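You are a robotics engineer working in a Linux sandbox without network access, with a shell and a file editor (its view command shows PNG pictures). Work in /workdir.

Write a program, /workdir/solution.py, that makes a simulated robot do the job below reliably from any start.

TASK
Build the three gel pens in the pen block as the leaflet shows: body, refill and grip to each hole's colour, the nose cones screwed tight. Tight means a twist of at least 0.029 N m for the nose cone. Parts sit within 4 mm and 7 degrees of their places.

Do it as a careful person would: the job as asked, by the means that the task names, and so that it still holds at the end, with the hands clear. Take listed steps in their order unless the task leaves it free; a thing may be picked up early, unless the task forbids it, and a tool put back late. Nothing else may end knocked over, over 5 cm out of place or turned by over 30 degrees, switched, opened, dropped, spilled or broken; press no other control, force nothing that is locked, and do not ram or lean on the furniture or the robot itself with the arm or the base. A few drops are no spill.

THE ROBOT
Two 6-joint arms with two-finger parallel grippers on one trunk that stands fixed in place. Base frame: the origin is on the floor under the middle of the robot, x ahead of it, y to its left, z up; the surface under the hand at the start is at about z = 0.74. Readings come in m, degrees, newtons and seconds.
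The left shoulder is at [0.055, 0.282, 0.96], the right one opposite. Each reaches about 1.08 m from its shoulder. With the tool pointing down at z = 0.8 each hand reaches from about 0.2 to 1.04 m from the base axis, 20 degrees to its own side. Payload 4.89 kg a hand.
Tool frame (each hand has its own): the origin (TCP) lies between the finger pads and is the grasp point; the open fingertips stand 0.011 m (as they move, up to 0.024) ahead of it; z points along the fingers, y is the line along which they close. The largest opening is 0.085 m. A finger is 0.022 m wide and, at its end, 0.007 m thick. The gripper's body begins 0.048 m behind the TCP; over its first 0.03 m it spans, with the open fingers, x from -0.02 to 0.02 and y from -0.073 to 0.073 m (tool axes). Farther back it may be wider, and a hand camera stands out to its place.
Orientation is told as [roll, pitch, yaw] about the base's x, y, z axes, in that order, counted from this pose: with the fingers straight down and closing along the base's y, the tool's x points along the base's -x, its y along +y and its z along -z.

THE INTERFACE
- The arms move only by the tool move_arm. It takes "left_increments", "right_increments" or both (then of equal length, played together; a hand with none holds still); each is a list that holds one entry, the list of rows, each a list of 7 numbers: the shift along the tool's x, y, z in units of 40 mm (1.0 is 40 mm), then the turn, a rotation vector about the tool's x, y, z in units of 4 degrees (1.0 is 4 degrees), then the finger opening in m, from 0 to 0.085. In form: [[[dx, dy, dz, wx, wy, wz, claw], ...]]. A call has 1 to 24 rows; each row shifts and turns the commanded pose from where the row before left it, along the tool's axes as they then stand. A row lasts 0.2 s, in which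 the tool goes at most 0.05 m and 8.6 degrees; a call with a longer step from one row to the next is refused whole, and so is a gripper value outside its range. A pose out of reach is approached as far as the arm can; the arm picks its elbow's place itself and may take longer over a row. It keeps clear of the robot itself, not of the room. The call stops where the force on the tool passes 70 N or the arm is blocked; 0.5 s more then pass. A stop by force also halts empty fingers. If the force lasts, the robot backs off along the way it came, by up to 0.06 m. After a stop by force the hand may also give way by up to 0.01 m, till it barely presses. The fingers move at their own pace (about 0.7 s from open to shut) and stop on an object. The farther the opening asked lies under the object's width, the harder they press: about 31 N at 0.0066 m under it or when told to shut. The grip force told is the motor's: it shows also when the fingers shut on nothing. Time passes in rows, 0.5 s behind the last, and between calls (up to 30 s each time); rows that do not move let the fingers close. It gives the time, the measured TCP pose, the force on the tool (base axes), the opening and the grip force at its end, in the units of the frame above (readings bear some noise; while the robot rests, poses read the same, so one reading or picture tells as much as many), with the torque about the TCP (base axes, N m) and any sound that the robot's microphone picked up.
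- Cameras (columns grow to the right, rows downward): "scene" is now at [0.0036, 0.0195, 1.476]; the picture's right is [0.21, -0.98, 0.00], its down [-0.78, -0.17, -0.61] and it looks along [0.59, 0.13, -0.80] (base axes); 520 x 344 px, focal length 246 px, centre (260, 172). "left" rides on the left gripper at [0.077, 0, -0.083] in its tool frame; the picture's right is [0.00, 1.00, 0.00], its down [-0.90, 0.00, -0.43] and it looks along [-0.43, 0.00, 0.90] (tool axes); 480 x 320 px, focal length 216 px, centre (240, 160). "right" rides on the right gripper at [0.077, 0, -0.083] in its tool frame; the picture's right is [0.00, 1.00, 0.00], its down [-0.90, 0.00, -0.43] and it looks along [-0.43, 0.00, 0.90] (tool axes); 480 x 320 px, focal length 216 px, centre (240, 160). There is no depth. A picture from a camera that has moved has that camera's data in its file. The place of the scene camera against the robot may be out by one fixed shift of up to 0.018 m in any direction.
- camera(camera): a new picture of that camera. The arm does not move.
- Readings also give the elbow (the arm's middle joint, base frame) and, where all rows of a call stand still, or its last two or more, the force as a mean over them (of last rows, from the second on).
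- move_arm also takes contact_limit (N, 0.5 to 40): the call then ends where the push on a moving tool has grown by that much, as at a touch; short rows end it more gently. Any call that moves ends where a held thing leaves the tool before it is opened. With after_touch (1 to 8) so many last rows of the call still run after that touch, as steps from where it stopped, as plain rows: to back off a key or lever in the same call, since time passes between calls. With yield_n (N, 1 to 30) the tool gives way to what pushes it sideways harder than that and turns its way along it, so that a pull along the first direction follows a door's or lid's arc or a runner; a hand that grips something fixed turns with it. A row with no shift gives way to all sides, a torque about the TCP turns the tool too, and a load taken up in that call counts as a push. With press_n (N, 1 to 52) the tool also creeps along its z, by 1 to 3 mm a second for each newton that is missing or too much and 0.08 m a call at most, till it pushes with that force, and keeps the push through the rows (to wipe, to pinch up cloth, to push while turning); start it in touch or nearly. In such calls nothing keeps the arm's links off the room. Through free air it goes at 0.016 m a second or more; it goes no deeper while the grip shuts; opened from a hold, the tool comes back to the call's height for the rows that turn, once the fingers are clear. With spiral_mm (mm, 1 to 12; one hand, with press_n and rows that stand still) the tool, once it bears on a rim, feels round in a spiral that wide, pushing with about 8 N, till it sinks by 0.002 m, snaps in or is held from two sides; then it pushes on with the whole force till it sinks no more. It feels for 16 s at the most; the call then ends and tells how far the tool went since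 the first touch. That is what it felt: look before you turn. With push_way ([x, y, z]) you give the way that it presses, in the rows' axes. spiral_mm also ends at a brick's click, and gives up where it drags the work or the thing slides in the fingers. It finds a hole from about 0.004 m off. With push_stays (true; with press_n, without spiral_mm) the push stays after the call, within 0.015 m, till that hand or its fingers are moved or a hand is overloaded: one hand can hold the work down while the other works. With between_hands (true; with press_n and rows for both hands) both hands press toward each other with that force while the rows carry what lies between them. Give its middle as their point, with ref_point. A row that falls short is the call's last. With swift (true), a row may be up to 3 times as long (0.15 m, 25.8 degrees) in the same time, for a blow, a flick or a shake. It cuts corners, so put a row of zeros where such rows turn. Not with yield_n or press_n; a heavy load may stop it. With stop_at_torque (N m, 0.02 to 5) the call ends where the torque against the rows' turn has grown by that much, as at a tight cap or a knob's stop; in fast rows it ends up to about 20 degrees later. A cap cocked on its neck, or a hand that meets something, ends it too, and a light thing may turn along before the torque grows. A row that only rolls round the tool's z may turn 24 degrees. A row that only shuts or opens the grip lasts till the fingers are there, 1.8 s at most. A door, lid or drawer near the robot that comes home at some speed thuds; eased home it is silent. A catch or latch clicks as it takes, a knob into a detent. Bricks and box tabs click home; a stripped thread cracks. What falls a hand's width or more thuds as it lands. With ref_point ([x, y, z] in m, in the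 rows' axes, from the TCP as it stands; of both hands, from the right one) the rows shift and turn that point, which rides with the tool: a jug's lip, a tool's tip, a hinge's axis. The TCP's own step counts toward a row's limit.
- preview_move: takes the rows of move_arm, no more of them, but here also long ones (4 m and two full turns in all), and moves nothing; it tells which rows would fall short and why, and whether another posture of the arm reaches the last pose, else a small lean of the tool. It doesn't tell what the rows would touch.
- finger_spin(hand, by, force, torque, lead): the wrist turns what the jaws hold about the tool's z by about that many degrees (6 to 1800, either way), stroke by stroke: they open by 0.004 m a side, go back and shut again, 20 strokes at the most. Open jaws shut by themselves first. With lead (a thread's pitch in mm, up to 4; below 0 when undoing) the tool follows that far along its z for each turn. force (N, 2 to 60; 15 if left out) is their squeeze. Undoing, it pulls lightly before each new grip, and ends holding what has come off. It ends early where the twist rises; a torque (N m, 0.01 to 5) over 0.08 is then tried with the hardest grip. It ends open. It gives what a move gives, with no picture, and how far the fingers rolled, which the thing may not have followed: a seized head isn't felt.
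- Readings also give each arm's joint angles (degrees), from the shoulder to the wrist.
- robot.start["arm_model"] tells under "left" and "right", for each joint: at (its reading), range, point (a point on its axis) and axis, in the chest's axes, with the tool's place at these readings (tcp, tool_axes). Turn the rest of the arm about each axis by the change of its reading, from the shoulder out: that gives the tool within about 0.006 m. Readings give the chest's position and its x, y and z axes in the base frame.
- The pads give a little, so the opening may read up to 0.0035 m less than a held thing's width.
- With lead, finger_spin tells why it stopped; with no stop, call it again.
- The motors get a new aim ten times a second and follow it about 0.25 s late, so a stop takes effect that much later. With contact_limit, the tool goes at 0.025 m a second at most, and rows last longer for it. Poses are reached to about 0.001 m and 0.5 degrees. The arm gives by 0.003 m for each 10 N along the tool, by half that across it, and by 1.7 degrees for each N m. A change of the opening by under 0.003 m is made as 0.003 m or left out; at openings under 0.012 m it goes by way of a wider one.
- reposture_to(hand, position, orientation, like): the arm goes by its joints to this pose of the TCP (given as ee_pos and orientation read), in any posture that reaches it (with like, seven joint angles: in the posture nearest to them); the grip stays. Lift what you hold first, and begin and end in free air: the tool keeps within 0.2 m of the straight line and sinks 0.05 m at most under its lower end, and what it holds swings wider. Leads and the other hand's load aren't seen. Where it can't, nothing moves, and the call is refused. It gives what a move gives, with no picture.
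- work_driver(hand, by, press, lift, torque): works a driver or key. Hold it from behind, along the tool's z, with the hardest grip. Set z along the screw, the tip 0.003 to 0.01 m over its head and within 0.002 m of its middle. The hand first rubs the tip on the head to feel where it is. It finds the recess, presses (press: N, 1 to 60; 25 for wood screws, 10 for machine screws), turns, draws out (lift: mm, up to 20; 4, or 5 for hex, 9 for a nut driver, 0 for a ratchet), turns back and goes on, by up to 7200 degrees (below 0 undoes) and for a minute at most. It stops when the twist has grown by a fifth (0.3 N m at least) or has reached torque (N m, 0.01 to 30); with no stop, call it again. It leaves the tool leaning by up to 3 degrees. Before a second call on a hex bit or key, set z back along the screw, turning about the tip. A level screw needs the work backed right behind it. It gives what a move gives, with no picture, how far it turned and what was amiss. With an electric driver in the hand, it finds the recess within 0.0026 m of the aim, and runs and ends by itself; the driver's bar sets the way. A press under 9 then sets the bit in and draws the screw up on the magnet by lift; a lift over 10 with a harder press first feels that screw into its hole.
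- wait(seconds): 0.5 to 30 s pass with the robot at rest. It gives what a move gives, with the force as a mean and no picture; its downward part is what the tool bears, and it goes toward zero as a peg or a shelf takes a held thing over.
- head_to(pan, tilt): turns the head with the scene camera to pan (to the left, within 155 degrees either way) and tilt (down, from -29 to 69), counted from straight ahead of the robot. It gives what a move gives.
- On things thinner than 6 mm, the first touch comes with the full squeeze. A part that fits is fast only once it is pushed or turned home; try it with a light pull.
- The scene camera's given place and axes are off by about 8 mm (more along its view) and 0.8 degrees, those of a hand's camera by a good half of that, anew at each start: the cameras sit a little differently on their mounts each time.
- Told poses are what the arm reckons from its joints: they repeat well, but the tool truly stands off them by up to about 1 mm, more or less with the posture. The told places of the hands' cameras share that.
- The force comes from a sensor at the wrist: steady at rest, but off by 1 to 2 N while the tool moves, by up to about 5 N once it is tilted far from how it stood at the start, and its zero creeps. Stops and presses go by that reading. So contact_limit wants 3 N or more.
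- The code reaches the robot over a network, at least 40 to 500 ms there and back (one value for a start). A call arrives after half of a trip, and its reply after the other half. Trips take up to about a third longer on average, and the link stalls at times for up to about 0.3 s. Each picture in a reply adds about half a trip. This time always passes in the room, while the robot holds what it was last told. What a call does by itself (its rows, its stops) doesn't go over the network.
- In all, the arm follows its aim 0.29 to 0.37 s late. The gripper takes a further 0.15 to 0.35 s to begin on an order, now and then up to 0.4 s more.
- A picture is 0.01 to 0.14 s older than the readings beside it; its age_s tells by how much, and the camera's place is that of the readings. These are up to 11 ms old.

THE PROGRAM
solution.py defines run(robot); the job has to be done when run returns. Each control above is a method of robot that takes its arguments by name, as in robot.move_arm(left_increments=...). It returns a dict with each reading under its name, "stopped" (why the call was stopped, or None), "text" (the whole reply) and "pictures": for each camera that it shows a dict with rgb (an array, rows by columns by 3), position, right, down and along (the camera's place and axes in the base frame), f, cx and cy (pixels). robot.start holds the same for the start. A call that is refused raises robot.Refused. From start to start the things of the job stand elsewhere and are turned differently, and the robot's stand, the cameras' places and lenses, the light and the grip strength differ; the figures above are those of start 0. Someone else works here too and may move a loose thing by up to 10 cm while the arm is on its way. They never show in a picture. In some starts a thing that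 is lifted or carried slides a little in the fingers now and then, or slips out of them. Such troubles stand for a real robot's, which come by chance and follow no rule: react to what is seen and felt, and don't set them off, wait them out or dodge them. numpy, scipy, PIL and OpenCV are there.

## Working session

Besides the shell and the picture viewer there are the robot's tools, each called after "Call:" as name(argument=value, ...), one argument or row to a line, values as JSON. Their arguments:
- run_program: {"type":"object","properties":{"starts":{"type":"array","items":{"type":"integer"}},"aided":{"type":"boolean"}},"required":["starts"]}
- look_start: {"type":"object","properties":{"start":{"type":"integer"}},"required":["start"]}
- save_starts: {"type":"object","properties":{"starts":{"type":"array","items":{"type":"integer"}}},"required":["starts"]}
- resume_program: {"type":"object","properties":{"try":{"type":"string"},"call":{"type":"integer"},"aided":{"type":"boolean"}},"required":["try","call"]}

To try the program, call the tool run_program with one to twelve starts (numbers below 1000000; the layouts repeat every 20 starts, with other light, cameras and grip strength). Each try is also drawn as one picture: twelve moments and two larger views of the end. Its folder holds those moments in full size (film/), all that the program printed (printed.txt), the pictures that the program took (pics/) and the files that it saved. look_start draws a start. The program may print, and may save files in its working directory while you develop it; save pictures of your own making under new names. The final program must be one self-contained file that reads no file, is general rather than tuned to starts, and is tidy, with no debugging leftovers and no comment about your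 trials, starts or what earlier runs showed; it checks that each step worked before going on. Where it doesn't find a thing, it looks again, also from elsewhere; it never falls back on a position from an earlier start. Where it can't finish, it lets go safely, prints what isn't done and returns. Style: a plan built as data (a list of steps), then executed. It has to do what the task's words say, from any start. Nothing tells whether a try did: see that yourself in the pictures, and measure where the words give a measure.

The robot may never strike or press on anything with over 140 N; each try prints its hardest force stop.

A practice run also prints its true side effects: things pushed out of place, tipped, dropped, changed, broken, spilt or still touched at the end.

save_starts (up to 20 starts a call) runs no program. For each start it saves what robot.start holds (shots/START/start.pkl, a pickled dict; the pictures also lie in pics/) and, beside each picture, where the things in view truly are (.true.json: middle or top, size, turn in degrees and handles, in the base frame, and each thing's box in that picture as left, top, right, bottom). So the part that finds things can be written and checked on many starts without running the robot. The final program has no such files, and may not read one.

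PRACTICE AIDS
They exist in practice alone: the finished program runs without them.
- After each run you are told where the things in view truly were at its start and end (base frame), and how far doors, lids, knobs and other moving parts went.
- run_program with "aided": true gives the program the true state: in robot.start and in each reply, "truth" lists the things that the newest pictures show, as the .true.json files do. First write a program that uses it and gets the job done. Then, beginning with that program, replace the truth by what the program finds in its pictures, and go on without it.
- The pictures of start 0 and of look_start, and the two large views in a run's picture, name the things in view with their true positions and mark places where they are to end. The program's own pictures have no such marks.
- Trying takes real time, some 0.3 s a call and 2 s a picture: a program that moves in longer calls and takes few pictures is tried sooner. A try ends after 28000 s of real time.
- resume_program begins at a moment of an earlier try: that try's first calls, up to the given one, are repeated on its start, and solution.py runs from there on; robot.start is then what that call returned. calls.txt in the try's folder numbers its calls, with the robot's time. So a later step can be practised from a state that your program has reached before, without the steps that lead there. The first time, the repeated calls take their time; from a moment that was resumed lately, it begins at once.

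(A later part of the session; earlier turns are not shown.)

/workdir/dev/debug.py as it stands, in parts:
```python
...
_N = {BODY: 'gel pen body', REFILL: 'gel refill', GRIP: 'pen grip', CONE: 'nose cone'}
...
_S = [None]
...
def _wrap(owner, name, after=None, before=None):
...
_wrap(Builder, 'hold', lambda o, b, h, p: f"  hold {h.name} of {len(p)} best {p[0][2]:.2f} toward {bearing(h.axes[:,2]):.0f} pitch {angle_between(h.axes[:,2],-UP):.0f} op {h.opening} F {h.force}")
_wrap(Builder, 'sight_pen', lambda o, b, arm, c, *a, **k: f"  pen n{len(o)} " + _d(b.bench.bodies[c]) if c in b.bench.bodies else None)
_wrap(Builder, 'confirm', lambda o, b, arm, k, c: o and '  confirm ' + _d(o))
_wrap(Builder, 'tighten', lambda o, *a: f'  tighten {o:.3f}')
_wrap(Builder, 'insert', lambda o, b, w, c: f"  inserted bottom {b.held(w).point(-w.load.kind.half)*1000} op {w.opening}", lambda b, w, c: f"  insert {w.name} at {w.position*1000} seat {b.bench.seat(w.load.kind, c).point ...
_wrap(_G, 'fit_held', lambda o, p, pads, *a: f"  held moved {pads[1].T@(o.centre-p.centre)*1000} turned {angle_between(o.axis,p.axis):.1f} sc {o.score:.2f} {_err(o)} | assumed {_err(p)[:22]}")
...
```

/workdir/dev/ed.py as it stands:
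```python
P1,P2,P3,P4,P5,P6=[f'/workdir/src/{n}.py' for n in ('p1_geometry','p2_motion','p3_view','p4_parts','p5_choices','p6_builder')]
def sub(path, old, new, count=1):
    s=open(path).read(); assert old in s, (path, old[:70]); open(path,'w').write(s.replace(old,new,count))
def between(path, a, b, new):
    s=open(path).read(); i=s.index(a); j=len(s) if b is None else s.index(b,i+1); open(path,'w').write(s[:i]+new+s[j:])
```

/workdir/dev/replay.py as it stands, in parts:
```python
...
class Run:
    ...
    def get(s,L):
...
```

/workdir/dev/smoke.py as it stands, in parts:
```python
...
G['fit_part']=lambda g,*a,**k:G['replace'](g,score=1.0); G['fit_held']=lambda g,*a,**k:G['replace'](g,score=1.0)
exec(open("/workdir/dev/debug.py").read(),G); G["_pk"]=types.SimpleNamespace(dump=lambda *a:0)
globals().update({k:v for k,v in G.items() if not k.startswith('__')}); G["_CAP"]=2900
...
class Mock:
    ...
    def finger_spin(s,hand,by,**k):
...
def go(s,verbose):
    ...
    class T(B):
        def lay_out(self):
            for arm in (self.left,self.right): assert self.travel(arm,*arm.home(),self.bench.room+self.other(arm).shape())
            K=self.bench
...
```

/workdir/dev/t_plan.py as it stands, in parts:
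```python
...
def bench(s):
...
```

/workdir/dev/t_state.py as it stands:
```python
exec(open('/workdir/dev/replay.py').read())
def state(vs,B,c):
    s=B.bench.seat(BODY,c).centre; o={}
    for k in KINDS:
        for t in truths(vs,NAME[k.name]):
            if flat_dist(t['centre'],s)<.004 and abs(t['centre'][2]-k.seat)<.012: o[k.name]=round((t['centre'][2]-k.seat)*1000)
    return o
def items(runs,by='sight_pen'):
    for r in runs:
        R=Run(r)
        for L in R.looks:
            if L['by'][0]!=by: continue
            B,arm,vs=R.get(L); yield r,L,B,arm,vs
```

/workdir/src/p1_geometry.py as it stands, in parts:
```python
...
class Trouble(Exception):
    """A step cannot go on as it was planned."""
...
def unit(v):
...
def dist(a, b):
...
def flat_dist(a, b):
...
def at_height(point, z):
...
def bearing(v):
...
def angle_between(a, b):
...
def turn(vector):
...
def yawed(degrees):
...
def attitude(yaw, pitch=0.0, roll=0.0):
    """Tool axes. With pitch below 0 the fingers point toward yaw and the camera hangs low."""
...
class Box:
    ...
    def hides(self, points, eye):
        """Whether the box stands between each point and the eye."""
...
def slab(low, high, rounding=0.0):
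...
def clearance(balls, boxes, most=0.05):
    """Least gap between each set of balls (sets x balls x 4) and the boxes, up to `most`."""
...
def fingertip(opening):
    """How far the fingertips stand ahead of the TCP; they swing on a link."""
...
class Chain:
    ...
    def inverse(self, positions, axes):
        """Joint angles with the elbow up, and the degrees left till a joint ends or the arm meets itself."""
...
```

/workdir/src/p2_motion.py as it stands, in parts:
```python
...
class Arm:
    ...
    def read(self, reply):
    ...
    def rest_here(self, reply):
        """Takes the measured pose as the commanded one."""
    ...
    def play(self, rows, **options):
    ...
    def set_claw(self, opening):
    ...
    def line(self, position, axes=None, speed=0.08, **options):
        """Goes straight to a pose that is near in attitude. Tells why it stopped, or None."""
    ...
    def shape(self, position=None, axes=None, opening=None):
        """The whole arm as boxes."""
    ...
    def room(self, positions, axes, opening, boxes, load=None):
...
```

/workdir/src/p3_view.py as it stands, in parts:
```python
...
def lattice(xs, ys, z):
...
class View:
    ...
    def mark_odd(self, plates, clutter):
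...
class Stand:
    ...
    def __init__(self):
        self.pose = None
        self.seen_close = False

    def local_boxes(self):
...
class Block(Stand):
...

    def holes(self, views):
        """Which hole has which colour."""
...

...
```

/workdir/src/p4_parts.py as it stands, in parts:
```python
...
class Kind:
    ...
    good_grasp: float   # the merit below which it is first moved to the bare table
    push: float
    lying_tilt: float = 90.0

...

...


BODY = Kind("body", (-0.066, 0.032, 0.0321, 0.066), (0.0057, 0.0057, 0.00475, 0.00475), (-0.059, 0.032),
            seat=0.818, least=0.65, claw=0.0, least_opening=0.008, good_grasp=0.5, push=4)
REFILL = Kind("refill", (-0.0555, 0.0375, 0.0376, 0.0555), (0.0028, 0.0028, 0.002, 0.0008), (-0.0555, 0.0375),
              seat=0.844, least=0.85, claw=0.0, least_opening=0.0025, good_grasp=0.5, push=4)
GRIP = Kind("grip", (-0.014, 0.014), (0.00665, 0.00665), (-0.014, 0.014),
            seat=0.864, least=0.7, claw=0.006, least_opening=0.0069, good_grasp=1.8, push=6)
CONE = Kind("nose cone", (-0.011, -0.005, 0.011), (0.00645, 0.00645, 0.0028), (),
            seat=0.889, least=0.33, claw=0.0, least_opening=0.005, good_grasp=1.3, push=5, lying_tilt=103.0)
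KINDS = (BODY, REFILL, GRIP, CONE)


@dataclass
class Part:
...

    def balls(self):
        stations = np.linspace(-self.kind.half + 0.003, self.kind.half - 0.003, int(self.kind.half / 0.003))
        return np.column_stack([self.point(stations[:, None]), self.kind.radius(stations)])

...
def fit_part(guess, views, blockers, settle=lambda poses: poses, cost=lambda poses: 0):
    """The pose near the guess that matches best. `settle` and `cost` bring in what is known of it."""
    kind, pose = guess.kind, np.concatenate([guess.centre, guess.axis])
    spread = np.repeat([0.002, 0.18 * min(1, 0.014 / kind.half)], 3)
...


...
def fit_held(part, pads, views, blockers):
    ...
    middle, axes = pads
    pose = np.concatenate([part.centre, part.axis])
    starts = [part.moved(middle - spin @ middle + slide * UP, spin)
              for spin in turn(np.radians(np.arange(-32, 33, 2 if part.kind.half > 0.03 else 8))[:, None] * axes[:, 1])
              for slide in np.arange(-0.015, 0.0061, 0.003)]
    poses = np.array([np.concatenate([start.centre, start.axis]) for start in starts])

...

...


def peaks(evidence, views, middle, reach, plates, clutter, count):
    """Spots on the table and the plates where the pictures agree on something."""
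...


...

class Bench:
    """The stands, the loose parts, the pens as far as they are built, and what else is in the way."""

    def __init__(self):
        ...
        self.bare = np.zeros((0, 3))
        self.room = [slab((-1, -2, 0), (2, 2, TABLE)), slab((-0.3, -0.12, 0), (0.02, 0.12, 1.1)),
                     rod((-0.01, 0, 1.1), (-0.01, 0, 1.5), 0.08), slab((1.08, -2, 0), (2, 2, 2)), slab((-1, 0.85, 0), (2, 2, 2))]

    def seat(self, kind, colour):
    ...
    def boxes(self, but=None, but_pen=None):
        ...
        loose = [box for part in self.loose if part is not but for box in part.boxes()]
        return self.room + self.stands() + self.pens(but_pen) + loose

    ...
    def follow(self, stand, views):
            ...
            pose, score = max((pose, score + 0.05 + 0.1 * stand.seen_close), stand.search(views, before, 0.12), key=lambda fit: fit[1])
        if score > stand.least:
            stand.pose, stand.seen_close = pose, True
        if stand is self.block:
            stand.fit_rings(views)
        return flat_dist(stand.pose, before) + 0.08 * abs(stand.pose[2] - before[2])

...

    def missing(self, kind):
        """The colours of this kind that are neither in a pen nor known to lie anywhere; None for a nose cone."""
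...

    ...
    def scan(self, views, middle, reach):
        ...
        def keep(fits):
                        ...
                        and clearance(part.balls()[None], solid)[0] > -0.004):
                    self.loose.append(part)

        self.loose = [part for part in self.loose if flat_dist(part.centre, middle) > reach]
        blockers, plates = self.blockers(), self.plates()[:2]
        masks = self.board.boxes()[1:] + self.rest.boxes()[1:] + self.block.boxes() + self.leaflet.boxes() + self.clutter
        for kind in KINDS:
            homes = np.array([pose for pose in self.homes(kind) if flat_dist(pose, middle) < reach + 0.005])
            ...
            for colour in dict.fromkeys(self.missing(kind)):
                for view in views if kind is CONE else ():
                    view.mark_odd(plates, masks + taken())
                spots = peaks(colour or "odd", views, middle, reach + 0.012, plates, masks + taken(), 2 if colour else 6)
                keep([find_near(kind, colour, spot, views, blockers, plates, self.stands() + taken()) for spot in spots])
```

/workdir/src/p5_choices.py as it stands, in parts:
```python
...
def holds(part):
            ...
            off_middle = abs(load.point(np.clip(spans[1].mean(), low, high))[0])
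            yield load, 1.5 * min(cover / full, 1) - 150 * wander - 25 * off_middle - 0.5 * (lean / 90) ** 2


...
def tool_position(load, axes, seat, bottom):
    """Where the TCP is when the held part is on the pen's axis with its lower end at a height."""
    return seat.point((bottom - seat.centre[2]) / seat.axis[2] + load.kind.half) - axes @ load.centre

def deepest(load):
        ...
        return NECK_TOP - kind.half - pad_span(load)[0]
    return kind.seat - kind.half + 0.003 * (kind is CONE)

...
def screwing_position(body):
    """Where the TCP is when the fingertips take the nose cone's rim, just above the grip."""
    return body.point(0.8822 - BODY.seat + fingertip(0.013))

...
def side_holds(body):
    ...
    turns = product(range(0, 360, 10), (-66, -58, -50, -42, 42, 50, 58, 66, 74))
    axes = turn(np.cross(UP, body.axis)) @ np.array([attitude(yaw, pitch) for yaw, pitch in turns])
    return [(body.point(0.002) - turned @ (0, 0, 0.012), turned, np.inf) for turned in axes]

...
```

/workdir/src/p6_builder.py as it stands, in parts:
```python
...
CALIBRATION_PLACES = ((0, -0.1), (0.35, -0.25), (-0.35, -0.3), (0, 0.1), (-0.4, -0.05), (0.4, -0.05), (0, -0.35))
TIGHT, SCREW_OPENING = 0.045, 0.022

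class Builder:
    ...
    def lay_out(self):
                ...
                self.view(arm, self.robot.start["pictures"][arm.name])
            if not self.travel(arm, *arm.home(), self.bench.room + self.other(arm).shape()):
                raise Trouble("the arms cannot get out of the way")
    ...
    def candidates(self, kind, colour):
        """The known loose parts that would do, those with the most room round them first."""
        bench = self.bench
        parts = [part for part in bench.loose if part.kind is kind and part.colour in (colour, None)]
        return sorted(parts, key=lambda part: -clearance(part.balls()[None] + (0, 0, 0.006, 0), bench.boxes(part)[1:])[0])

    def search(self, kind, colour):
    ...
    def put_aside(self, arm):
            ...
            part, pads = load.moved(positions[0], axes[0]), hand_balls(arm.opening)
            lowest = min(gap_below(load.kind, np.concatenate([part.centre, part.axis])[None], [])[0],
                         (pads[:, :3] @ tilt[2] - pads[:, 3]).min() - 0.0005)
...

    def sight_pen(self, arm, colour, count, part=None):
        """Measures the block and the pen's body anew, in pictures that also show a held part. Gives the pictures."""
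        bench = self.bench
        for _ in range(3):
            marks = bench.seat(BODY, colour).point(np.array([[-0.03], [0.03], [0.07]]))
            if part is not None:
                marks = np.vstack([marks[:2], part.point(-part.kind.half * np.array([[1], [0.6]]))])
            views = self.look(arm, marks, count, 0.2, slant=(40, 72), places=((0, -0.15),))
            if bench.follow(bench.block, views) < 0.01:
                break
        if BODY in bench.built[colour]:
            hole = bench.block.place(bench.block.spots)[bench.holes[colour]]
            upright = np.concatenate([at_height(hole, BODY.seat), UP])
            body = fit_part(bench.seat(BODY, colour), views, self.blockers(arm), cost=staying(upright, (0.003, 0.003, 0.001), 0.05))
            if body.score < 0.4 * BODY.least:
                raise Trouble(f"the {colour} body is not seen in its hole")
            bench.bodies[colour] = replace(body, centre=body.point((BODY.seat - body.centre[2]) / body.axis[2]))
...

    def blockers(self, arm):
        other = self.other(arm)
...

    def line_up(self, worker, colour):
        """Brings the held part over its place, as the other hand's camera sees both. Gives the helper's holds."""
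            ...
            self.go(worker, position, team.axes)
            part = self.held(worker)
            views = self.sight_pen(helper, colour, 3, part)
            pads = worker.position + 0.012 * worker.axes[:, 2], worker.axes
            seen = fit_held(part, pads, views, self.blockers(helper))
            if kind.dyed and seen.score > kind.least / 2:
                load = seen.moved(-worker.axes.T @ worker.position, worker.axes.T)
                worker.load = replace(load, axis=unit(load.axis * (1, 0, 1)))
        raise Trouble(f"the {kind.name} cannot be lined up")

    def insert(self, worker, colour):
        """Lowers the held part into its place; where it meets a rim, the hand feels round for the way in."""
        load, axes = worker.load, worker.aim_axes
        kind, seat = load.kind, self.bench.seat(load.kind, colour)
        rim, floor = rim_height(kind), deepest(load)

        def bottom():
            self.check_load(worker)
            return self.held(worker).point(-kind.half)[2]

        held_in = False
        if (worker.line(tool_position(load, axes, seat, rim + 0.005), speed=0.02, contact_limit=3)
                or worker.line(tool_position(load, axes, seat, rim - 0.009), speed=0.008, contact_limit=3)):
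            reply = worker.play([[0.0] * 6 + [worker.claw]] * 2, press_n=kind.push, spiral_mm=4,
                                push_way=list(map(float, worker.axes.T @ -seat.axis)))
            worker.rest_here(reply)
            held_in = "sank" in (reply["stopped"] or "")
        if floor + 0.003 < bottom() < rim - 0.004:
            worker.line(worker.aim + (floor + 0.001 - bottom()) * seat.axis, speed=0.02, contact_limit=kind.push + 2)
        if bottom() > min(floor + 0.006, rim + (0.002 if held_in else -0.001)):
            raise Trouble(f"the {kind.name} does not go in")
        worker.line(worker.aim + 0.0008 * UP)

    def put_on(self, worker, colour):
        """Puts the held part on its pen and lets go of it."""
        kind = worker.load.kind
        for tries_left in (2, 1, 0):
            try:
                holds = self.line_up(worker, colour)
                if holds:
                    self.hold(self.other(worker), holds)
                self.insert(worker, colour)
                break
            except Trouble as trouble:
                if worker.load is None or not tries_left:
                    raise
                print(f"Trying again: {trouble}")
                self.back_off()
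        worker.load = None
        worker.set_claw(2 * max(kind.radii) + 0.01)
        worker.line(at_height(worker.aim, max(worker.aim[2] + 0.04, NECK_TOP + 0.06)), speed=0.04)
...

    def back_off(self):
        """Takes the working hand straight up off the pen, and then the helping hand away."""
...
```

View /workdir/view/a.png

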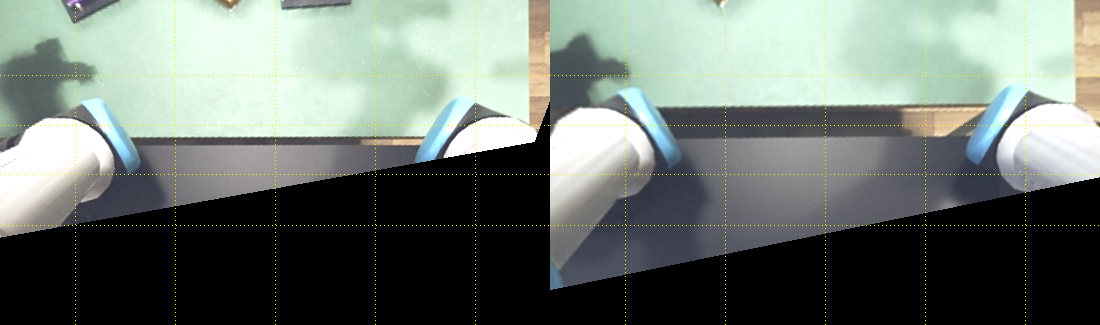

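```bash
cd /workdir; export OMP_NUM_THREADS=1 OPENBLAS_NUM_THREADS=1; cat > /tmp/e.py <<'E'
exec(open('/workdir/dev/ed.py').read())
sub(P4,'''        self.room = [slab((-1, -2, 0), (2, 2, TABLE)), slab((-0.3, -0.12, 0), (0.02, 0.12, 1.1)),
                     rod((-0.01, 0, 1.1), (-0.01, 0, 1.5), 0.08), slab((1.08, -2, 0), (2, 2, 2)), slab((-1, 0.85, 0), (2, 2, 2))]
''','')
sub(P4,'''class Bench:''','''ROOM = [slab((-1, -2, 0), (2, 2, TABLE)),                       # the table
        slab((-0.3, -0.5, 0), (0.185, 0.5, 0.81)),              # the plate that carries the arms
        slab((-0.3, -0.12, 0), (0.02, 0.12, 1.1)), rod((-0.01, 0, 1.1), (-0.01, 0, 1.5), 0.08),     # trunk and head
        slab((1.08, -2, 0), (2, 2, 2)), slab((-1, 0.85, 0), (2, 2, 2))]                             # walls


class Bench:''')
sub(P4,"return self.room + self.stands()","return ROOM + self.stands()")
sub(P6,"self.bench.room + self.other","ROOM + self.other")
sub(P4,'''def peaks(''','''def dye_along(part, stations, views, blockers):
    """How much of its colour a part shows at each station, on the side that faces the cameras."""
    total, seen = np.zeros(len(stations)), np.full(len(stations), 0.01)
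    for view in views:
        facing = unit(np.cross(np.cross(part.axis, view.position - part.centre), part.axis))
        points = part.point(stations[:, None, None]) + 0.0057 * turn(np.radians([[-25], [0], [25]]) * part.axis) @ facing
        dye = view.at(part.colour, points)
        dye[np.any([box.hides(points, view.position) for box in blockers], 0)] = np.nan
        total, seen = total + np.nan_to_num(dye).mean(1), seen + (~np.isnan(dye)).mean(1)
    return total / seen


def upright_likeness(part, views, blockers):
    """How well a part matches that stands within a millimetre of this place."""
    centres = part.centre + lattice((-0.001, 0, 0.001), (-0.001, 0, 0.001), 0)
    return likeness(part.kind, part.colour, views, np.hstack([centres, np.tile(UP, (9, 1))]), 0.0009, blockers).max()


def peaks(''')
sub(P4,'''KINDS = (BODY, REFILL, GRIP, CONE)
''','''KINDS = (BODY, REFILL, GRIP, CONE)
TIP = replace(REFILL, name="refill's tip", stations=(-0.006, 0.006), radii=(0.0016, 0.001), dyed=(), seat=0.893)
''')
E
python /tmp/e.py; sed -i 's/self.bench.room+/ROOM+/' dev/smoke.py; cat > /tmp/a.py <<'E'
exec(open('/workdir/dev/t_state.py').read())
import collections
D=collections.defaultdict(list)
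for r,L,B,arm,vs in items([f'024_start{s}' for s in range(1,8)]):
    K=B.bench.block; K.pose=K.refined(vs,K.pose)[0]; K.fit_rings(vs); bl=B.blockers(arm); b=B.bench
    own=L['step'].split()[-1]
    if L['by'][1]=='line_up' and 'body' in L['step']:
        part=B.held(B.other(arm)); D['heldneck',r[-1]=='5'].append([dye_along(part,np.arange(.042,.061,.003),vs,bl).mean(),dye_along(part,np.arange(-.055,-.036,.003),vs,bl).mean()])
    for c in COLOURS:
        if c==own and L['by'][1]=='line_up': continue
        st=state(vs,B,c); b2=bl+b.pens(c)
        st='cone' if 'nose cone' in st else 'grip' if 'grip' in st else 'refill' if 'refill' in st else 'body' if st else 'none'
        if st=='none' and b.built[c]: continue
        cone=max(upright_likeness(b.seat(CONE,c).moved(dz*UP,np.eye(3)),vs,b2) for dz in (0,.003)); tip=upright_likeness(b.seat(TIP,c),vs,b2)
        D[st,c==own].append([upright_likeness(b.seat(BODY,c),vs,b2),tip,cone-tip])
for k in sorted(D): print(k,len(D[k]),np.percentile(D[k],(0,5,50,95,100),axis=0).T.round(2).tolist())
E
time python /tmp/a.py
```

```text
('body', False) 87 [[0.25, 0.3, 0.47, 0.66, 0.71], [0.01, 0.04, 0.11, 0.23, 0.36], [-0.23, -0.07, 0.04, 0.1, 0.16]]
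('body', True) 23 [[0.22, 0.26, 0.46, 0.62, 0.62], [-0.02, 0.01, 0.09, 0.17, 0.18], [-0.03, -0.01, 0.07, 0.14, 0.15]]
('cone', False) 94 [[0.18, 0.25, 0.49, 0.63, 0.7], [0.13, 0.15, 0.2, 0.25, 0.32], [0.06, 0.08, 0.16, 0.23, 0.3]]
('cone', True) 65 [[0.21, 0.27, 0.48, 0.62, 0.65], [0.12, 0.14, 0.19, 0.24, 0.31], [0.01, 0.05, 0.14, 0.22, 0.26]]
('grip', False) 146 [[0.26, 0.3, 0.43, 0.6, 0.69], [0.2, 0.25, 0.36, 0.46, 0.49], [-0.36, -0.3, -0.17, -0.04, 0.05]]
('grip', True) 21 [[0.3, 0.36, 0.51, 0.67, 0.68], [0.26, 0.31, 0.36, 0.45, 0.46], [-0.32, -0.3, -0.19, -0.08, -0.08]]
('heldneck', False) 18 [[0.0, 0.0, 0.0, 0.0, 0.0], [0.09, 0.11, 0.63, 0.99, 0.99]]
('heldneck', True) 6 [[0.0, 0.0, 0.0, 0.01, 0.01], [0.54, 0.56, 0.72, 0.98, 0.99]]
('none', False) 50 [[-0.01, 0.01, 0.07, 0.1, 0.11], [0.01, 0.02, 0.09, 0.17, 0.27], [-0.11, -0.09, 0.01, 0.1, 0.12]]
('refill', False) 95 [[0.26, 0.3, 0.51, 0.67, 0.72], [0.19, 0.23, 0.37, 0.47, 0.5], [-0.37, -0.33, -0.2, -0.04, -0.02]]
('refill', True) 21 [[0.34, 0.43, 0.5, 0.7, 0.77], [0.26, 0.27, 0.34, 0.43, 0.5], [-0.4, -0.29, -0.2, -0.1, -0.09]]
real	0m57.187s
user	0m56.675s
sys	0m0.324s
```

```bash
cd /workdir; sed -n 6,62p runs/024_start5/log.txt | cut -c1-200 | grep -v "pen n"
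```

```text
[40 p17 108s] == take_stock ['board'] cpu 13
[52 p22 143s]   parts board moved 32
[52 p22 143s]  survey [629.2 -78.9]: pib 0.00, teb 0.00, pub 0.00, pir 1.31, ter 1.09, pur 1.03, pig 1.27, teg 1.52, pug 1.61, n 0.68, n 0.56, n 0.47
[54 p22 163s] == take_stock ['rest'] cpu 27
[66 p27 196s]   pen rest moved 26
[66 p27 196s]  survey [631.8 428.7]: pir 1.31, ter 1.09, pur 1.03, pig 1.27, teg 1.52, pug 1.61, n 0.68, n 0.56, n 0.47, pib 1.00, teb 1.05, pub 1.04
[67 p27 202s] == mount ['body', 'pink'] cpu 30
[75 p30 226s]   pen rest moved 6
[75 p30 226s]  located pink body [608.1 418.2 766. ] tilt 90 hd 72 sc 0.79 err [ 5.1 18.2  0. ] truth tilt 90
[75 p30 226s]  pick left at [612.2 431.  781.2] merit 2.90 open 20 lean -60 down 30 roll -0 load [ 4.1  0.  19.9]
[82 p30 250s]   picked op 0.0112 sq 33.7
[90 p33 269s]   held moved [-6.3 -0.1 -2.7] turned 1.0 sc 0.75 err [ 0.4 -0.2 25.3] truth tilt 180 | assumed err [-0.4 -0.1 18.6] t
[91 p33 272s]   insert left at [556.6 127.3 874.9] seat [571.5 126.6 752. ] deepest 752.0
[93 p33 276s]    move_arm left [555.7 126.  850.3] op=0.0112 F=[-5.0, -0.1, -1.4] Mz=0.03 stop=touch []
[94 p33 294s]    move_arm left [558.2 129.  850.7] op=0.0112 F=[-8.5, -1.3, 2.0] Mz=-0.03 stop=None ['the left tool went since the first touch: [0.0028, 0.003, 0.0002]']
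[95 p33 295s]    move_arm left [558.4 128.8 850.7] op=0.0112 F=[-7.7, -1.0, -0.4] Mz=-0.06 stop=touch []
Trying again: the body does not go in
[104 p36 311s]   held moved [ 0.5  0.4 -0.1] turned 0.7 sc 0.86 err [-0.5  0.2 25.5] truth tilt 180 | assumed err [-0.2 -0.3 25.9] t
[105 p36 313s]   insert left at [555.9 125.6 874.3] seat [571.1 126.  752. ] deepest 752.0
[107 p36 318s]    move_arm left [555.3 125.6 850.3] op=0.0112 F=[-5.7, 0.7, -1.4] Mz=-0.1 stop=touch []
[108 p36 335s]    move_arm left [557.6 124.  850.1] op=0.0112 F=[-6.3, 1.2, 1.6] Mz=-0.03 stop=None ['the left tool went since the first touch: [0.0025, -0.0017, -0.0001]']
[109 p36 336s]    move_arm left [557.6 123.4 850.3] op=0.0112 F=[-5.5, 0.2, 0.1] Mz=-0.01 stop=touch []
Trying again: the body does not go in
[119 p39 353s]   held moved [-0.4 -0.3 -0.2] turned 0.9 sc 0.78 err [ 0.5 -0.1 24.9] truth tilt 179 | assumed err [ 0.4  0.3 24.5] t
[120 p39 356s]   insert left at [555.6 125.3 874.2] seat [571.4 126.1 752. ] deepest 752.0
[122 p39 360s]    move_arm left [555.4 125.3 849.8] op=0.0112 F=[-6.0, -0.9, -1.1] Mz=0.06 stop=touch []
[123 p39 378s]    move_arm left [555.9 129.4 849.9] op=0.0112 F=[-6.2, -4.5, 2.0] Mz=-0.13 stop=None ['the left tool went since the first touch: [0.0007, 0.0046, 0.0]']
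[124 p39 379s]    move_arm left [555.9 129.4 849.8] op=0.0112 F=[-7.2, -3.0, -0.8] Mz=-0.1 stop=touch []
[124 p39 379s] !!! mount body pink: the body does not go in
put in the pink body: the body does not go in
[124 p39 379s] == clear_hands [] cpu 38
[126 p39 387s]  put aside
[133 p39 407s] == mount ['body', 'pink'] cpu 39
[145 p45 441s]  located pink body [397.5 105.2 745.7] tilt 90 hd 100 sc 1.23 err [-0.5 -0.8 -0.3] truth tilt 90
[145 p45 441s]   team ('left', 1.3)
[145 p45 441s]  pick left at [400.   91.2 767.4] merit 1.30 open 20 lean 75 down 15 roll -0 load [19.3  0.  17.3]
[153 p45 469s]   picked op 0.0115 sq 33.5
[161 p48 493s]   pen block moved 3
[161 p48 493s]   held moved [ 0.  -0.1 -0.1] turned 0.3 sc 0.95 err [-0.3 -0.3 -0.1] truth tilt 0 | assumed err [-0.4 -0.3 -0.2] t
[162 p48 495s]   insert left at [584.8 143.1 853.8] seat [569.1 127.7 752. ] deepest 752.0
[166 p48 503s]   inserted bottom [569.7 127.2 753.8] op 0.0115
[172 p50 515s] == mount ['body', 'teal'] cpu 49
[180 p53 540s]   pen rest moved 19
[192 p58 566s]  survey [602.6 400.7]: pir 1.31, ter 1.09, pur 1.03, pig 1.27, teg 1.52, pug 1.61, n 0.68, n 0.56, n 0.47, teb 1.24, pub 1.12
[200 p61 586s]  located teal body [645.5 386.3 765.9] tilt 90 hd -108 sc 1.20 err [-0.5  0.3 -0.1] truth tilt 90
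[200 p61 586s]  pick left at [647.6 392.5 781.1] merit 2.90 open 20 lean -60 down 30 roll -0 load [-13.2   0.    9.9]
[206 p61 605s]   picked op 0.0112 sq 34.2
[216 p64 629s]   held moved [ 0.6 -0.   0.4] turned 0.4 sc 0.74 err [-0.7 -0.1 -0.8] truth tilt 0 | assumed err [-0.7 -0.  -0.1] t
[217 p64 631s]   insert left at [540.8 181.9 861.4] seat [533. 169. 752.] deepest 752.0
[221 p64 639s]   inserted bottom [533.2 168.7 754.4] op 0.0112
[227 p66 651s] == mount ['body', 'purple'] cpu 59
[236 p69 677s]  located purple body [559.9 414.5 765.9] tilt 90 hd -108 sc 1.13 err [-0.1 -0.5 -0.1] truth tilt 90
[236 p69 677s]  pick left at [561.9 420.7 781.1] merit 2.90 open 20 lean -60 down 30 roll -0 load [-13.2   0.    9.9]
[243 p69 701s]   picked op 0.0112 sq 33.7
[253 p72 725s]   held moved [1.4 0.4 1.3] turned 0.4 sc 0.84 err [ 0.3 -0.5 -1.6] truth tilt 0 | assumed err [0.2 0.1 0.3] trut
```

```bash
cd /workdir; export OMP_NUM_THREADS=1 OPENBLAS_NUM_THREADS=1; cat > /tmp/e.py <<'E'
exec(open('/workdir/dev/ed.py').read())
sub(P4,'''    def balls(self):
        stations''','''    def pose(self):
        return np.concatenate([self.centre, self.axis])

    def mirrored(self):
        """The part that has its coloured stretch in the same place, and its plain end the other way."""
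        return replace(self, centre=self.point(sum(self.kind.dyed)), axis=-self.axis)

    def balls(self):
        stations''')
sub(P4,'''def dye_along(''','''def seems_reversed(part, views, blockers):
    """Whether a body or a refill matches better with its plain end the other way."""
    as_is, mirrored = likeness(part.kind, part.colour, views, np.array([part.pose(), part.mirrored().pose()]), 0.0009, blockers)
    return mirrored - as_is


def dye_along(''')
sub(P4,"kind, pose = guess.kind, np.concatenate([guess.centre, guess.axis])","kind, pose = guess.kind, guess.pose()")
sub(P4,"    pose = np.concatenate([part.centre, part.axis])\n","    pose = part.pose()\n")
sub(P4,"np.array([np.concatenate([start.centre, start.axis]) for start in starts])","np.array([start.pose() for start in starts])")
sub(P6,"np.concatenate([part.centre, part.axis])[None]","part.pose()[None]")
E
python /tmp/e.py; cat > /tmp/a.py <<'E'
exec(open('/workdir/dev/t_state.py').read())
import collections
D=collections.defaultdict(list)
for s in range(1,8):
    R=Run(f'024_start{s}')
    for L in R.looks:
        if L['by'][1]=='line_up' and ('body' in L['step'] or 'refill' in L['step']):
            B,arm,vs=R.get(L); w=B.other(arm); part=B.held(w); bl=B.blockers(arm)
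            seen=fit_held(part,(w.position+.012*w.axes[:,2],w.axes),vs,bl); D['held',part.kind.name,s==5].append(round(seems_reversed(seen,vs,bl),2))
        if L['by'][0]=='locate' and 'body' in L['step']:
            B,arm,vs=R.get(L); c=L['step'].split()[-1]; p=B.candidates(BODY,c)[0]; bl=B.bench.blockers()
            p=fit_part(p,vs,bl); D['lying',s==5].append(round(seems_reversed(p,vs,bl),2))
for k in D: print(k,list(map(float,D[k])))
E
time python /tmp/a.py
```

```text
('lying', False) [-0.12, -0.13, -0.1, -0.11, -0.07, -0.12, -0.13, -0.12, -0.12, -0.14, -0.11, -0.12, -0.11, -0.09, -0.13, -0.12, -0.12, -0.11]
('held', 'body', False) [-0.05, -0.05, -0.05, -0.05, -0.04, -0.07, -0.05, -0.04, -0.07, -0.05, -0.05, -0.06, -0.08, -0.08, -0.02, -0.02, -0.05, -0.02]
('held', 'refill', False) [-0.08, -0.08, -0.09, -0.06, -0.05, -0.06, -0.07, -0.1, -0.09, -0.11, -0.04, -0.06, -0.1, -0.07, -0.09, -0.07, -0.09, -0.06]
('lying', True) [0.06, 0.11, -0.11, 0.07, -0.15, -0.12]
('held', 'body', True) [0.07, 0.05, 0.08, -0.07, -0.07, -0.06]
('held', 'refill', True) [-0.1, -0.08, -0.1]
real	0m37.210s
user	0m36.985s
sys	0m0.136s
```

```bash
cd /workdir; export OMP_NUM_THREADS=1 OPENBLAS_NUM_THREADS=1; cat > /tmp/e.py <<'E'
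exec(open('/workdir/dev/ed.py').read())
between(P4,"def seems_reversed(","def dye_along(",'''def right_way_round(part, views, blockers):
    """A body or a refill as it is, or with its plain end the other way if that matches better."""
    if part.kind.half < 0.03:
        return part
    as_is, mirrored = likeness(part.kind, part.colour, views, np.array([part.pose(), part.mirrored().pose()]), 0.0009, blockers)
    return part.mirrored() if mirrored > as_is + 0.02 else part


''')
sub(P4,"                    self.loose.append(part)\n","                    self.loose.append(right_way_round(part, views, blockers) if part.tilt() > 45 else part)\n")
sub(P4,'''    def missing(self, kind):''','''    def shows(self, kind, colour, views, blockers):
        """Whether the pictures show a part on its pen."""
        seat, blockers = self.seat(kind, colour), blockers + self.pens(but=colour)
        if kind is BODY:
            return upright_likeness(seat, views, blockers) > 0.15
        if kind is GRIP:
            return dye_along(seat, np.arange(0.004, 0.012, 0.001), views, blockers).mean() > 0.3 or self.grip_rise(colour, views, blockers) > 0
        tip = upright_likeness(self.seat(TIP, colour), views, blockers)
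        if kind is REFILL:
            return tip > 0.21
        return upright_likeness(replace(seat, centre=seat.point(THREAD_DEPTH / 2)), views, blockers) > tip - 0.03

    def grip_rise(self, colour, views, blockers):
        """How far the top of the pen's colour stands above where the grip should end."""
        stations = np.arange(-0.01, 0.045, 0.0005)
        dye = dye_along(self.seat(GRIP, colour), stations, views, blockers + self.pens(but=colour))
        edges = np.convolve(dye, np.repeat((-1, 1), 12), "same")[12:-12] / 12
        return stations[12 + np.argmax(edges)] - GRIP.half if edges.max() > 0.3 else -np.inf

    def missing(self, kind):''')
sub(P4,'''TIP = replace(''','''THREAD_DEPTH = 0.003
TIP = replace(''')
sub(P4,'''    push: float
    lying_tilt''','''    push: float         # the force with which it is pressed home
    bite: float         # how far it must have gone in before it may be let go
    lying_tilt''')
sub(P4,"good_grasp=0.5, push=4)\nREFILL","good_grasp=0.5, push=4, bite=0.018)\nREFILL")
sub(P4,"good_grasp=0.5, push=4)\nGRIP","good_grasp=0.5, push=4, bite=0.025)\nGRIP")
sub(P4,"good_grasp=1.8, push=6)","good_grasp=1.8, push=8, bite=0.008)")
sub(P4,"good_grasp=1.3, push=5, lying","good_grasp=1.3, push=5, bite=0.001, lying")
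sub(P5,"return kind.seat - kind.half + 0.003 * (kind is CONE)","return kind.seat - kind.half + THREAD_DEPTH * (kind is CONE)")
sub(P5,'''            yield load, 1.5 * min(cover / full, 1) - 150 * wander - 25 * off_middle - 0.5 * (lean / 90) ** 2
''','''            insecure = 0.8 * (part.kind is CONE and abs(lean) > 60)
            yield load, 1.5 * min(cover / full, 1) - 150 * wander - 25 * off_middle - 0.5 * (lean / 90) ** 2 - insecure
''')
sub(P5,"return body.point(0.8822 - BODY.seat + fingertip(0.013))","return body.point(GRIP.seat + GRIP.half + 0.0018 - BODY.seat + fingertip(0.013))")
sub(P5,'''    axes = turn(np.cross(UP, body.axis)) @ np.array([attitude(yaw, pitch) for yaw, pitch in turns])
''','''    axes = [attitude(yaw, pitch) for yaw, pitch in turns]
''')
sub(P5,"return seat.point((bottom - seat.centre[2]) / seat.axis[2] + load.kind.half) - axes @ load.centre","return at_height(seat.centre, bottom + load.kind.half) - axes @ load.centre")
between(P6,"    def sight_pen(","    def blockers(",'''    def sight_pen(self, arm, colour, count, part=None):
        """Measures the block anew, in pictures of a pen that also show a held part. Gives the pictures."""
        bench = self.bench
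        for _ in range(3):
            marks = bench.seat(BODY, colour).point(np.array([[-0.03], [0.03], [0.07]]))
            if part is not None:
                marks = np.vstack([marks[:2], part.point(-part.kind.half * np.array([[1], [0.6]]))])
            views = self.look(arm, marks, count, 0.2, slant=(40, 72), places=((0, -0.15),))
            moved = bench.follow(bench.block, views)
            if not bench.block.found:
                bench.follow(bench.block, self.look(arm, bench.block.middle(), 2, 0.35, slant=(0, 30)))
            elif moved < 0.01:
                return views
        raise Trouble("the block is not seen where it should be")

''')
sub(P3,"        self.seen_close = False\n","        self.seen_close = False     # whether a hand's camera has ever measured it\n        self.found = False          # whether the last look for it succeeded\n")
sub(P4,'''        if score > stand.least:
            stand.pose, stand.seen_close = pose, True
        if stand is self.block:
            stand.fit_rings(views)
''','''        stand.found = score > stand.least
        if stand.found:
            stand.pose, stand.seen_close = pose, True
            if stand is self.block:
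                stand.fit_rings(views)
''')
sub(P6,'''            seen = fit_held(part, pads, views, self.blockers(helper))
            if kind.dyed and seen.score > kind.least / 2:
                load = seen.moved(-worker.axes.T @ worker.position, worker.axes.T)
                worker.load = replace(load, axis=unit(load.axis * (1, 0, 1)))
''','''            if kind.dyed:
                self.measure_load(worker, views)
''')
sub(P6,'''            part = self.held(worker)
            views = self.sight_pen(helper, colour, 3, part)
            pads = worker.position + 0.012 * worker.axes[:, 2], worker.axes
''','''            views = self.sight_pen(helper, colour, 3, self.held(worker))
''')
sub(P6,'''    def line_up(self''','''    def measure_load(self, worker, views):
        """Corrects how the held part lies in the hand. A short part's tilt shows only where it is large."""
        part, blockers = self.held(worker), self.blockers(self.other(worker))
        pads = worker.position + 0.012 * worker.axes[:, 2], worker.axes
        seen = right_way_round(fit_held(part, pads, views, blockers), views, blockers)
        if seen.score > part.kind.least / 2:
            if part.kind.half < 0.03 and angle_between(seen.axis, part.axis) < 11:
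                seen = replace(seen, axis=part.axis)
            load = seen.moved(-worker.axes.T @ worker.position, worker.axes.T)
            worker.load = replace(load, axis=unit(load.axis * (1, 0, 1)))

    def line_up(self''')
between(P6,"    def insert(","    def back_off(",'''    def insert(self, worker, colour):
        """Lowers the held part into its place; where it meets a rim, the hand feels round for the way in."""
        load, axes = worker.load, worker.aim_axes
        kind, seat = load.kind, self.bench.seat(load.kind, colour)
        rim, floor = rim_height(kind), deepest(load)

        def bottom():
            self.check_load(worker)
            return self.held(worker).point(-kind.half)[2]

        def lower_to(height, speed, limit):
            return worker.line(tool_position(load, axes, seat, height), speed=speed, contact_limit=limit)

        enough = max(rim - kind.bite, floor + 0.002)
        if lower_to(rim + 0.005, 0.02, 3) or lower_to(rim - 0.009, 0.008, 3):
            reply = worker.play([[0.0] * 6 + [worker.claw]] * 2, press_n=kind.push, spiral_mm=4,
                                push_way=list(map(float, worker.axes.T @ -UP)))
            worker.rest_here(reply)
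            if kind is CONE and "sank" in (reply["stopped"] or ""):
                enough = rim + 0.002
        if floor + 0.003 < bottom() < rim - 0.004:
            worker.line(worker.aim + (floor + 0.001 - bottom()) * UP, speed=0.02, contact_limit=kind.push + 2)
        if not floor - 0.005 < bottom() < enough:
            raise Trouble(f"the {kind.name} does not go in")
        worker.line(worker.aim + 0.0008 * UP)

    def put_on(self, worker, colour):
        """Puts the held part on its pen and lets go of it. One that slips out over the pen may have got there too."""
        kind = worker.load.kind
        for tries_left in (2, 1, 0):
            try:
                holds = self.line_up(worker, colour)
                if holds:
                    self.hold(self.other(worker), holds)
                self.insert(worker, colour)
                break
            except Trouble as trouble:
                print(f"Putting on the {kind.name}: {trouble}")
                if worker.load is None and flat_dist(worker.position, self.bench.seat(kind, colour).centre) < 0.05:
                    break
                if worker.load is None or not tries_left:
                    raise
                self.back_off()
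        worker.load = None
        self.bench.built[colour].append(kind)
        self.last_seen[kind] = self.bench.seat(kind, colour).centre
        worker.set_claw(2 * max(kind.radii) + 0.01)
        worker.line(at_height(worker.aim, max(worker.aim[2] + 0.04, NECK_TOP + 0.06)), speed=0.04)
        self.let_go()

    def mount(self, kind, colour):
        """Puts one part on the pen of this colour and checks in pictures that it sits."""
        bench = self.bench
        arm = self.nearer(bench.block.pose)
        if kind not in bench.built[colour]:
            worker = self.fetch(kind, colour)
            self.put_on(worker, colour)
            arm = self.other(worker)
        for count in (2, 5):
            views = self.sight_pen(arm, colour, count)
            if bench.shows(kind, colour, views, self.blockers(arm)):
                break
        else:
            bench.built[colour].remove(kind)
            raise Trouble(f"the {kind.name} is not seen on its pen")
        rise = bench.grip_rise(colour, views, self.blockers(arm)) if kind is GRIP else 0
        if rise > 0.003:
            self.push_grip_home(colour, rise)
            raise Trouble("the grip sat too high and has been pushed down")

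    def close_from_above(self, colour, rise=0.0):
        """One hand holds the pen's body, and the other closes round its top. Gives that hand and its position."""
        teams = {arm: self.screwing(arm, colour) for arm in (self.right, self.left)}
        worker = max(teams, key=lambda arm: teams[arm].merit if teams[arm] else -9)
        helper, team = self.other(worker), teams[worker]
        for looks in range(4):
            if team is None:
                raise Trouble("the pen cannot be reached from above")
            position = screwing_position(self.bench.seat(BODY, colour)) + rise * UP
            if looks and dist(position + 0.03 * UP, worker.position) < 0.01:
                break
            worker.set_claw(SCREW_OPENING)
            self.go(worker, position + 0.03 * UP, team.axes)
            self.sight_pen(helper, colour, count=2)
            team = self.screwing(worker, colour)
        self.hold(helper, team.holds)
        worker.line(position + 0.03 * UP, team.axes)
        if worker.line(position, speed=0.015, contact_limit=4):
            raise Trouble("the fingers met the top of the pen")
        worker.set_claw(0.0)
        return worker, position

    def screwing(self, worker, colour):
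        """The teamwork for turning a nose cone from above, with the wrist in the middle of its range, or None."""
        axes = np.array([attitude(yaw) for yaw in range(-180, 180, 30)])
        positions = np.tile(screwing_position(self.bench.seat(BODY, colour)), (len(axes), 1))
        rolls = np.abs(worker.chain.inverse(positions, axes)[0][:, 5])
        swing = rolls < np.radians(105)
        boxes = self.bench.boxes(but_pen=colour)
        merit = min(ease(*worker.room(positions[swing] + lift * UP, axes[swing], SCREW_OPENING, boxes)).min() for lift in (0, 0.03))
        sweep = [box for turned in axes[swing] for box in worker.shape(positions[0], turned, SCREW_OPENING)]
        holds = clear_holds(self.other(worker), self.holds_for(self.other(worker), colour), sweep)
        return Teamwork(axes[np.argmin(rolls)], holds, min(merit, holds[0][2])) if holds and merit > 0 else None

    def push_grip_home(self, colour, rise):
        worker, _ = self.close_from_above(colour, rise - 0.012)
        worker.line(worker.aim - rise * UP, speed=0.01, contact_limit=20)
        self.back_off()

    def screw(self, colour):
        """Screws the nose cone down until it twice withstands well over the twist that counts as tight."""
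        if CONE not in self.bench.built[colour]:
            self.mount(CONE, colour)
        worker, position = self.close_from_above(colour)
        if worker.opening < 1.75 * max(CONE.radii):
            self.bench.built[colour].remove(CONE)
            raise Trouble("the fingers find no nose cone to turn")
        snug = False
        for _ in range(9):
            torque = TWIST if self.rolled[colour] < 1.5 * THREAD_DEGREES else 0.7 * TWIST
            reply = self.robot.finger_spin(hand=worker.name, by=400, force=30, torque=torque, lead=0.1)
            worker.rest_here(reply)
            worker.claw = max(worker.opening, SCREW_OPENING)
            rolled, held = abs(reply["fingers rolled"]), "rose" in reply["text"]
            self.rolled[colour] += rolled
            if snug and held and rolled < 30:
                return self.back_off()
            worker.line(at_height(worker.aim, position[2]), attitude(bearing(-worker.axes[:, 0])))
            snug = held
            if snug:
                worker.set_claw(0.0)
                worker.follow([worker.aim] * 7, worker.aim_axes @ turn(np.radians(np.arange(3, 22, 3))[:, None] * UP))
                worker.set_claw(SCREW_OPENING)
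        raise Trouble("the nose cone does not come tight")

''')
sub(P6,"TIGHT, SCREW_OPENING = 0.045, 0.022","SCREW_OPENING = 0.022\nTWIST = 0.075       # N m at the wrist; at rest well over half of it stays in the thread\nTHREAD_DEGREES = 1080")
sub(P6,'''        """The known loose parts that would do, those with the most room round them first."""
        bench = self.bench
        parts = [part for part in bench.loose if part.kind is kind and part.colour in (colour, None)]
        return sorted(parts, key=lambda part: -clearance(part.balls()[None] + (0, 0, 0.006, 0), bench.boxes(part)[1:])[0])
''','''        """The known loose parts that would do, those with the most room and the fewest failed grasps first."""
        def drawback(part):
            failures = sum(flat_dist(position, part.centre) < 0.02 for position, _ in self.failed_grasps)
            return 0.03 * failures - clearance(part.balls()[None] + (0, 0, 0.006, 0), self.bench.boxes(part)[1:])[0]

        return sorted((part for part in self.bench.loose if part.kind is kind and part.colour in (colour, None)), key=drawback)
''')
E
python /tmp/e.py; grep -n "seat.axis\|body.axis" src/p[56]*.py
```

```text
src/p5_choices.py:142:    axes = aligned(load, seat.axis, np.arange(0, 360, 15))
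src/p5_choices.py:144:    if arm.load is not None and angle_between(arm.aim_axes @ load.axis, seat.axis) < 30:
src/p5_choices.py:145:        off = np.cross(arm.aim_axes @ load.axis, seat.axis)
```

```bash
cd /workdir; export OMP_NUM_THREADS=1 OPENBLAS_NUM_THREADS=1; cat > /tmp/e.py <<'E'
exec(open('/workdir/dev/ed.py').read())
sub(P6,"if not floor - 0.005 < bottom() < enough:","if bottom() > enough:")
sub(P4,"            return dye_along(seat, np.arange(0.004, 0.012, 0.001), views, blockers).mean() > 0.3 or self.grip_rise(colour, views, blockers) > 0\n",
       "            return self.grip_rise(colour, views, blockers) > -0.006\n")
between(P6,"        snug = False\n","    def back_off(",'''        snug = False
        for _ in range(10):
            torque = TWIST if self.rolled[colour] < 1.5 * THREAD_DEGREES else 0.7 * TWIST
            rolled, held = self.spin(worker, colour, 400, torque, position[2])
            if snug and held and rolled < 30:
                if self.rolled[colour] > 0.5 * THREAD_DEGREES:
                    return self.back_off()
                print("The nose cone binds early; it is undone and started anew.")
                self.spin(worker, colour, -self.rolled[colour] - 90, 0.3, position[2])
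                self.rolled[colour], held = 0.0, False
            snug = held
            if snug:
                worker.set_claw(0.0)
                worker.follow([worker.aim] * 7, worker.aim_axes @ turn(np.radians(np.arange(3, 22, 3))[:, None] * UP))
                worker.set_claw(SCREW_OPENING)
        raise Trouble("the nose cone does not come tight")

    def spin(self, worker, colour, degrees, torque, height):
        """Turns the nose cone, then sets the open hand upright again. Tells how far it went and whether it met the torque."""
        reply = self.robot.finger_spin(hand=worker.name, by=float(degrees), force=30, torque=torque, lead=0.1 * np.sign(degrees))
        worker.rest_here(reply)
        worker.claw = SCREW_OPENING
        worker.line(at_height(worker.aim, height), attitude(bearing(-worker.axes[:, 0])))
        self.rolled[colour] += abs(reply["fingers rolled"])
        return abs(reply["fingers rolled"]), "rose" in reply["text"]

''')
sub(P6,"lead=0.1 * np.sign(degrees))","lead=0.1 if degrees > 0 else -0.1)")
sub(P4,'''        blockers, plates = self.blockers(), self.plates()[:2]
        masks = self.board.boxes()[1:] + self.rest.boxes()[1:] + self.block.boxes() + self.leaflet.boxes() + self.clutter
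''','''        blockers, plates = self.blockers(), self.plates()
        fixtures = self.board.boxes()[1:] + self.rest.boxes()[1:] + self.leaflet.boxes() + self.clutter
''')
sub(P4,'''                for view in views if kind is CONE else ():
                    view.mark_odd(plates, masks + taken())
                spots = peaks(colour or "odd", views, middle, reach + 0.012, plates, masks + taken(), 2 if colour else 6)
''','''                masks = fixtures + taken() + self.block.marks(self.holes.get(colour))
                for view in views if kind is CONE else ():
                    view.mark_odd(plates, masks)
                spots = peaks(colour or "odd", views, middle, reach + 0.012, plates, masks, 2 if colour else 6)
''')
sub(P3,'''    def holes(self, views):''','''    def marks(self, hole):
        """Flat boxes over what could be taken for a part: the ring round one hole, and the three holes."""
        return [Box(spot, yawed(np.degrees(self.pose[2]) + yaw), np.array([1, 1, 0]) * (0.0155 if i == hole else 0.006))
                for i, spot in enumerate(self.place(self.spots)) for yaw in (0, 45)]

    def holes(self, views):''')
D='/workdir/dev/debug.py'
between(D,"_wrap(Builder, 'sight_pen'","_wrap(Builder, 'insert'",'''def _st(b, c):
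    s = b.seat(BODY, c).centre
    return [(t['name'].split()[-1], round(t['centre'][2]*1000), *np.round((s - t['centre'])[:2]*1000).astype(int).tolist(), t['tilt']) for t in _S[0].truth if t['name'] in _N.values() and flat_dist(t['centre'], s) < .008]
_wrap(Bench, 'shows', lambda o, b, k, c, v, bl: f"  shows {k.name} n{len(v)} {o} {_st(b, c)}" + (f" rise {b.grip_rise(c, v, bl)*1000:.1f}" if k is GRIP else ''))
_wrap(Builder, 'close_from_above', lambda o, b, *a: f"  closed {o[0].name} at {o[0].position*1000} op {o[0].opening}")
''')
E
python /tmp/e.py; cat > /tmp/a.py <<'E'
exec(open('/workdir/dev/t_state.py').read())
import collections
D=collections.defaultdict(list); runs=[f'024_start{s}' for s in map(int,sys.argv[1:])]
for r,L,B,arm,vs in items(runs):
    if L['by'][1]!='confirm': continue
    K=B.bench.block; K.pose=K.refined(vs,K.pose)[0]; K.fit_rings(vs); bl=B.blockers(arm); b=B.bench; c=L['step'].split()[-1]
    st=state(vs,B,c); st='cone' if 'nose cone' in st else 'grip' if 'grip' in st else 'refill' if 'refill' in st else 'body' if st else 'none'
    D[st].append(''.join(str(int(b.shows(k,c,vs,bl))) for k in KINDS)); D['rise',st].append(round(float(b.grip_rise(c,vs,bl))*1000,1))
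for k in D: print(k,dict(collections.Counter(D[k])))
# false parts on the block
for r in runs:
    R=Run(r); B,arm,vs=R.get(R.looks[3]); b=B.bench; b.loose=[]; t0=time.process_time()
    for k in KINDS: object.__setattr__(k,'least',k.least*.75)
    b.scan(vs[:5],b.block.middle(),.1)
    for k in KINDS: object.__setattr__(k,'least',k.least/.75)
    print(r,[(p.kind.name,p.colour,round(p.score/p.kind.least,2),round(p.centre[2],3)) for p in b.loose],round(time.process_time()-t0))
E
(python /tmp/a.py 1 2 3 4 > /tmp/o1 2>&1 & python /tmp/a.py 5 6 7 > /tmp/o2 2>&1; wait); cat /tmp/o1 /tmp/o2 | sed 's/np.float64//g'
```

```text
body {'1001': 12}
('rise', 'body') {-inf: 12}
refill {'1100': 12}
('rise', 'refill') {-inf: 12}
grip {'1110': 12}
('rise', 'grip') {-0.5: 4, -1.0: 4, 0.5: 1, -1.5: 2, 0.0: 1}
cone {'1011': 14, '1111': 6}
('rise', 'cone') {0.5: 2, -1.0: 3, -0.5: 7, 0.0: 6, 1.0: 1, -1.5: 1}
024_start1 [('nose cone', None, 0.92, (0.793)), ('nose cone', None, 0.9, (0.786)), ('nose cone', None, 0.78, (0.786))] 9
024_start2 [('grip', 'pink', 0.85, (0.788)), ('grip', 'teal', 0.9, (0.788)), ('grip', 'purple', 0.89, (0.788)), ('nose cone', None, 1.01, (0.761)), ('nose cone', None, 0.98, (0.786)), ('nose cone', None, 0.92, (0.786))] 16
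024_start3 [('grip', 'pink', 0.86, (0.788)), ('grip', 'teal', 0.85, (0.788)), ('nose cone', None, 1.29, (0.745)), ('nose cone', None, 1.0, (0.786))] 11
024_start4 [('nose cone', None, 1.43, (0.756)), ('nose cone', None, 0.95, (0.758)), ('nose cone', None, 0.81, (0.751))] 14
body {'1001': 10, '1000': 1}
('rise', 'body') {-inf: 11}
refill {'1100': 9}
('rise', 'refill') {-inf: 9}
grip {'1110': 9}
('rise', 'grip') {0.0: 2, -0.5: 5, 0.5: 2}
cone {'1011': 15, '1111': 4}
('rise', 'cone') {1.5: 2, 0.0: 5, -0.5: 4, -1.0: 3, -1.5: 1, 0.5: 3, 1.0: 1}
024_start5 [('grip', 'pink', 0.92, (0.788)), ('grip', 'teal', 0.83, (0.788)), ('grip', 'purple', 0.82, (0.791)), ('nose cone', None, 0.76, (0.786)), ('nose cone', None, 0.76, (0.786))] 16
024_start6 [('nose cone', None, 0.85, (0.786)), ('nose cone', None, 0.77, (0.786)), ('nose cone', None, 0.76, (0.786))] 5
024_start7 [('grip', 'pink', 1.31, (0.747)), ('grip', 'teal', 0.78, (0.788)), ('nose cone', None, 1.01, (0.745)), ('nose cone', None, 0.96, (0.786))] 15
```

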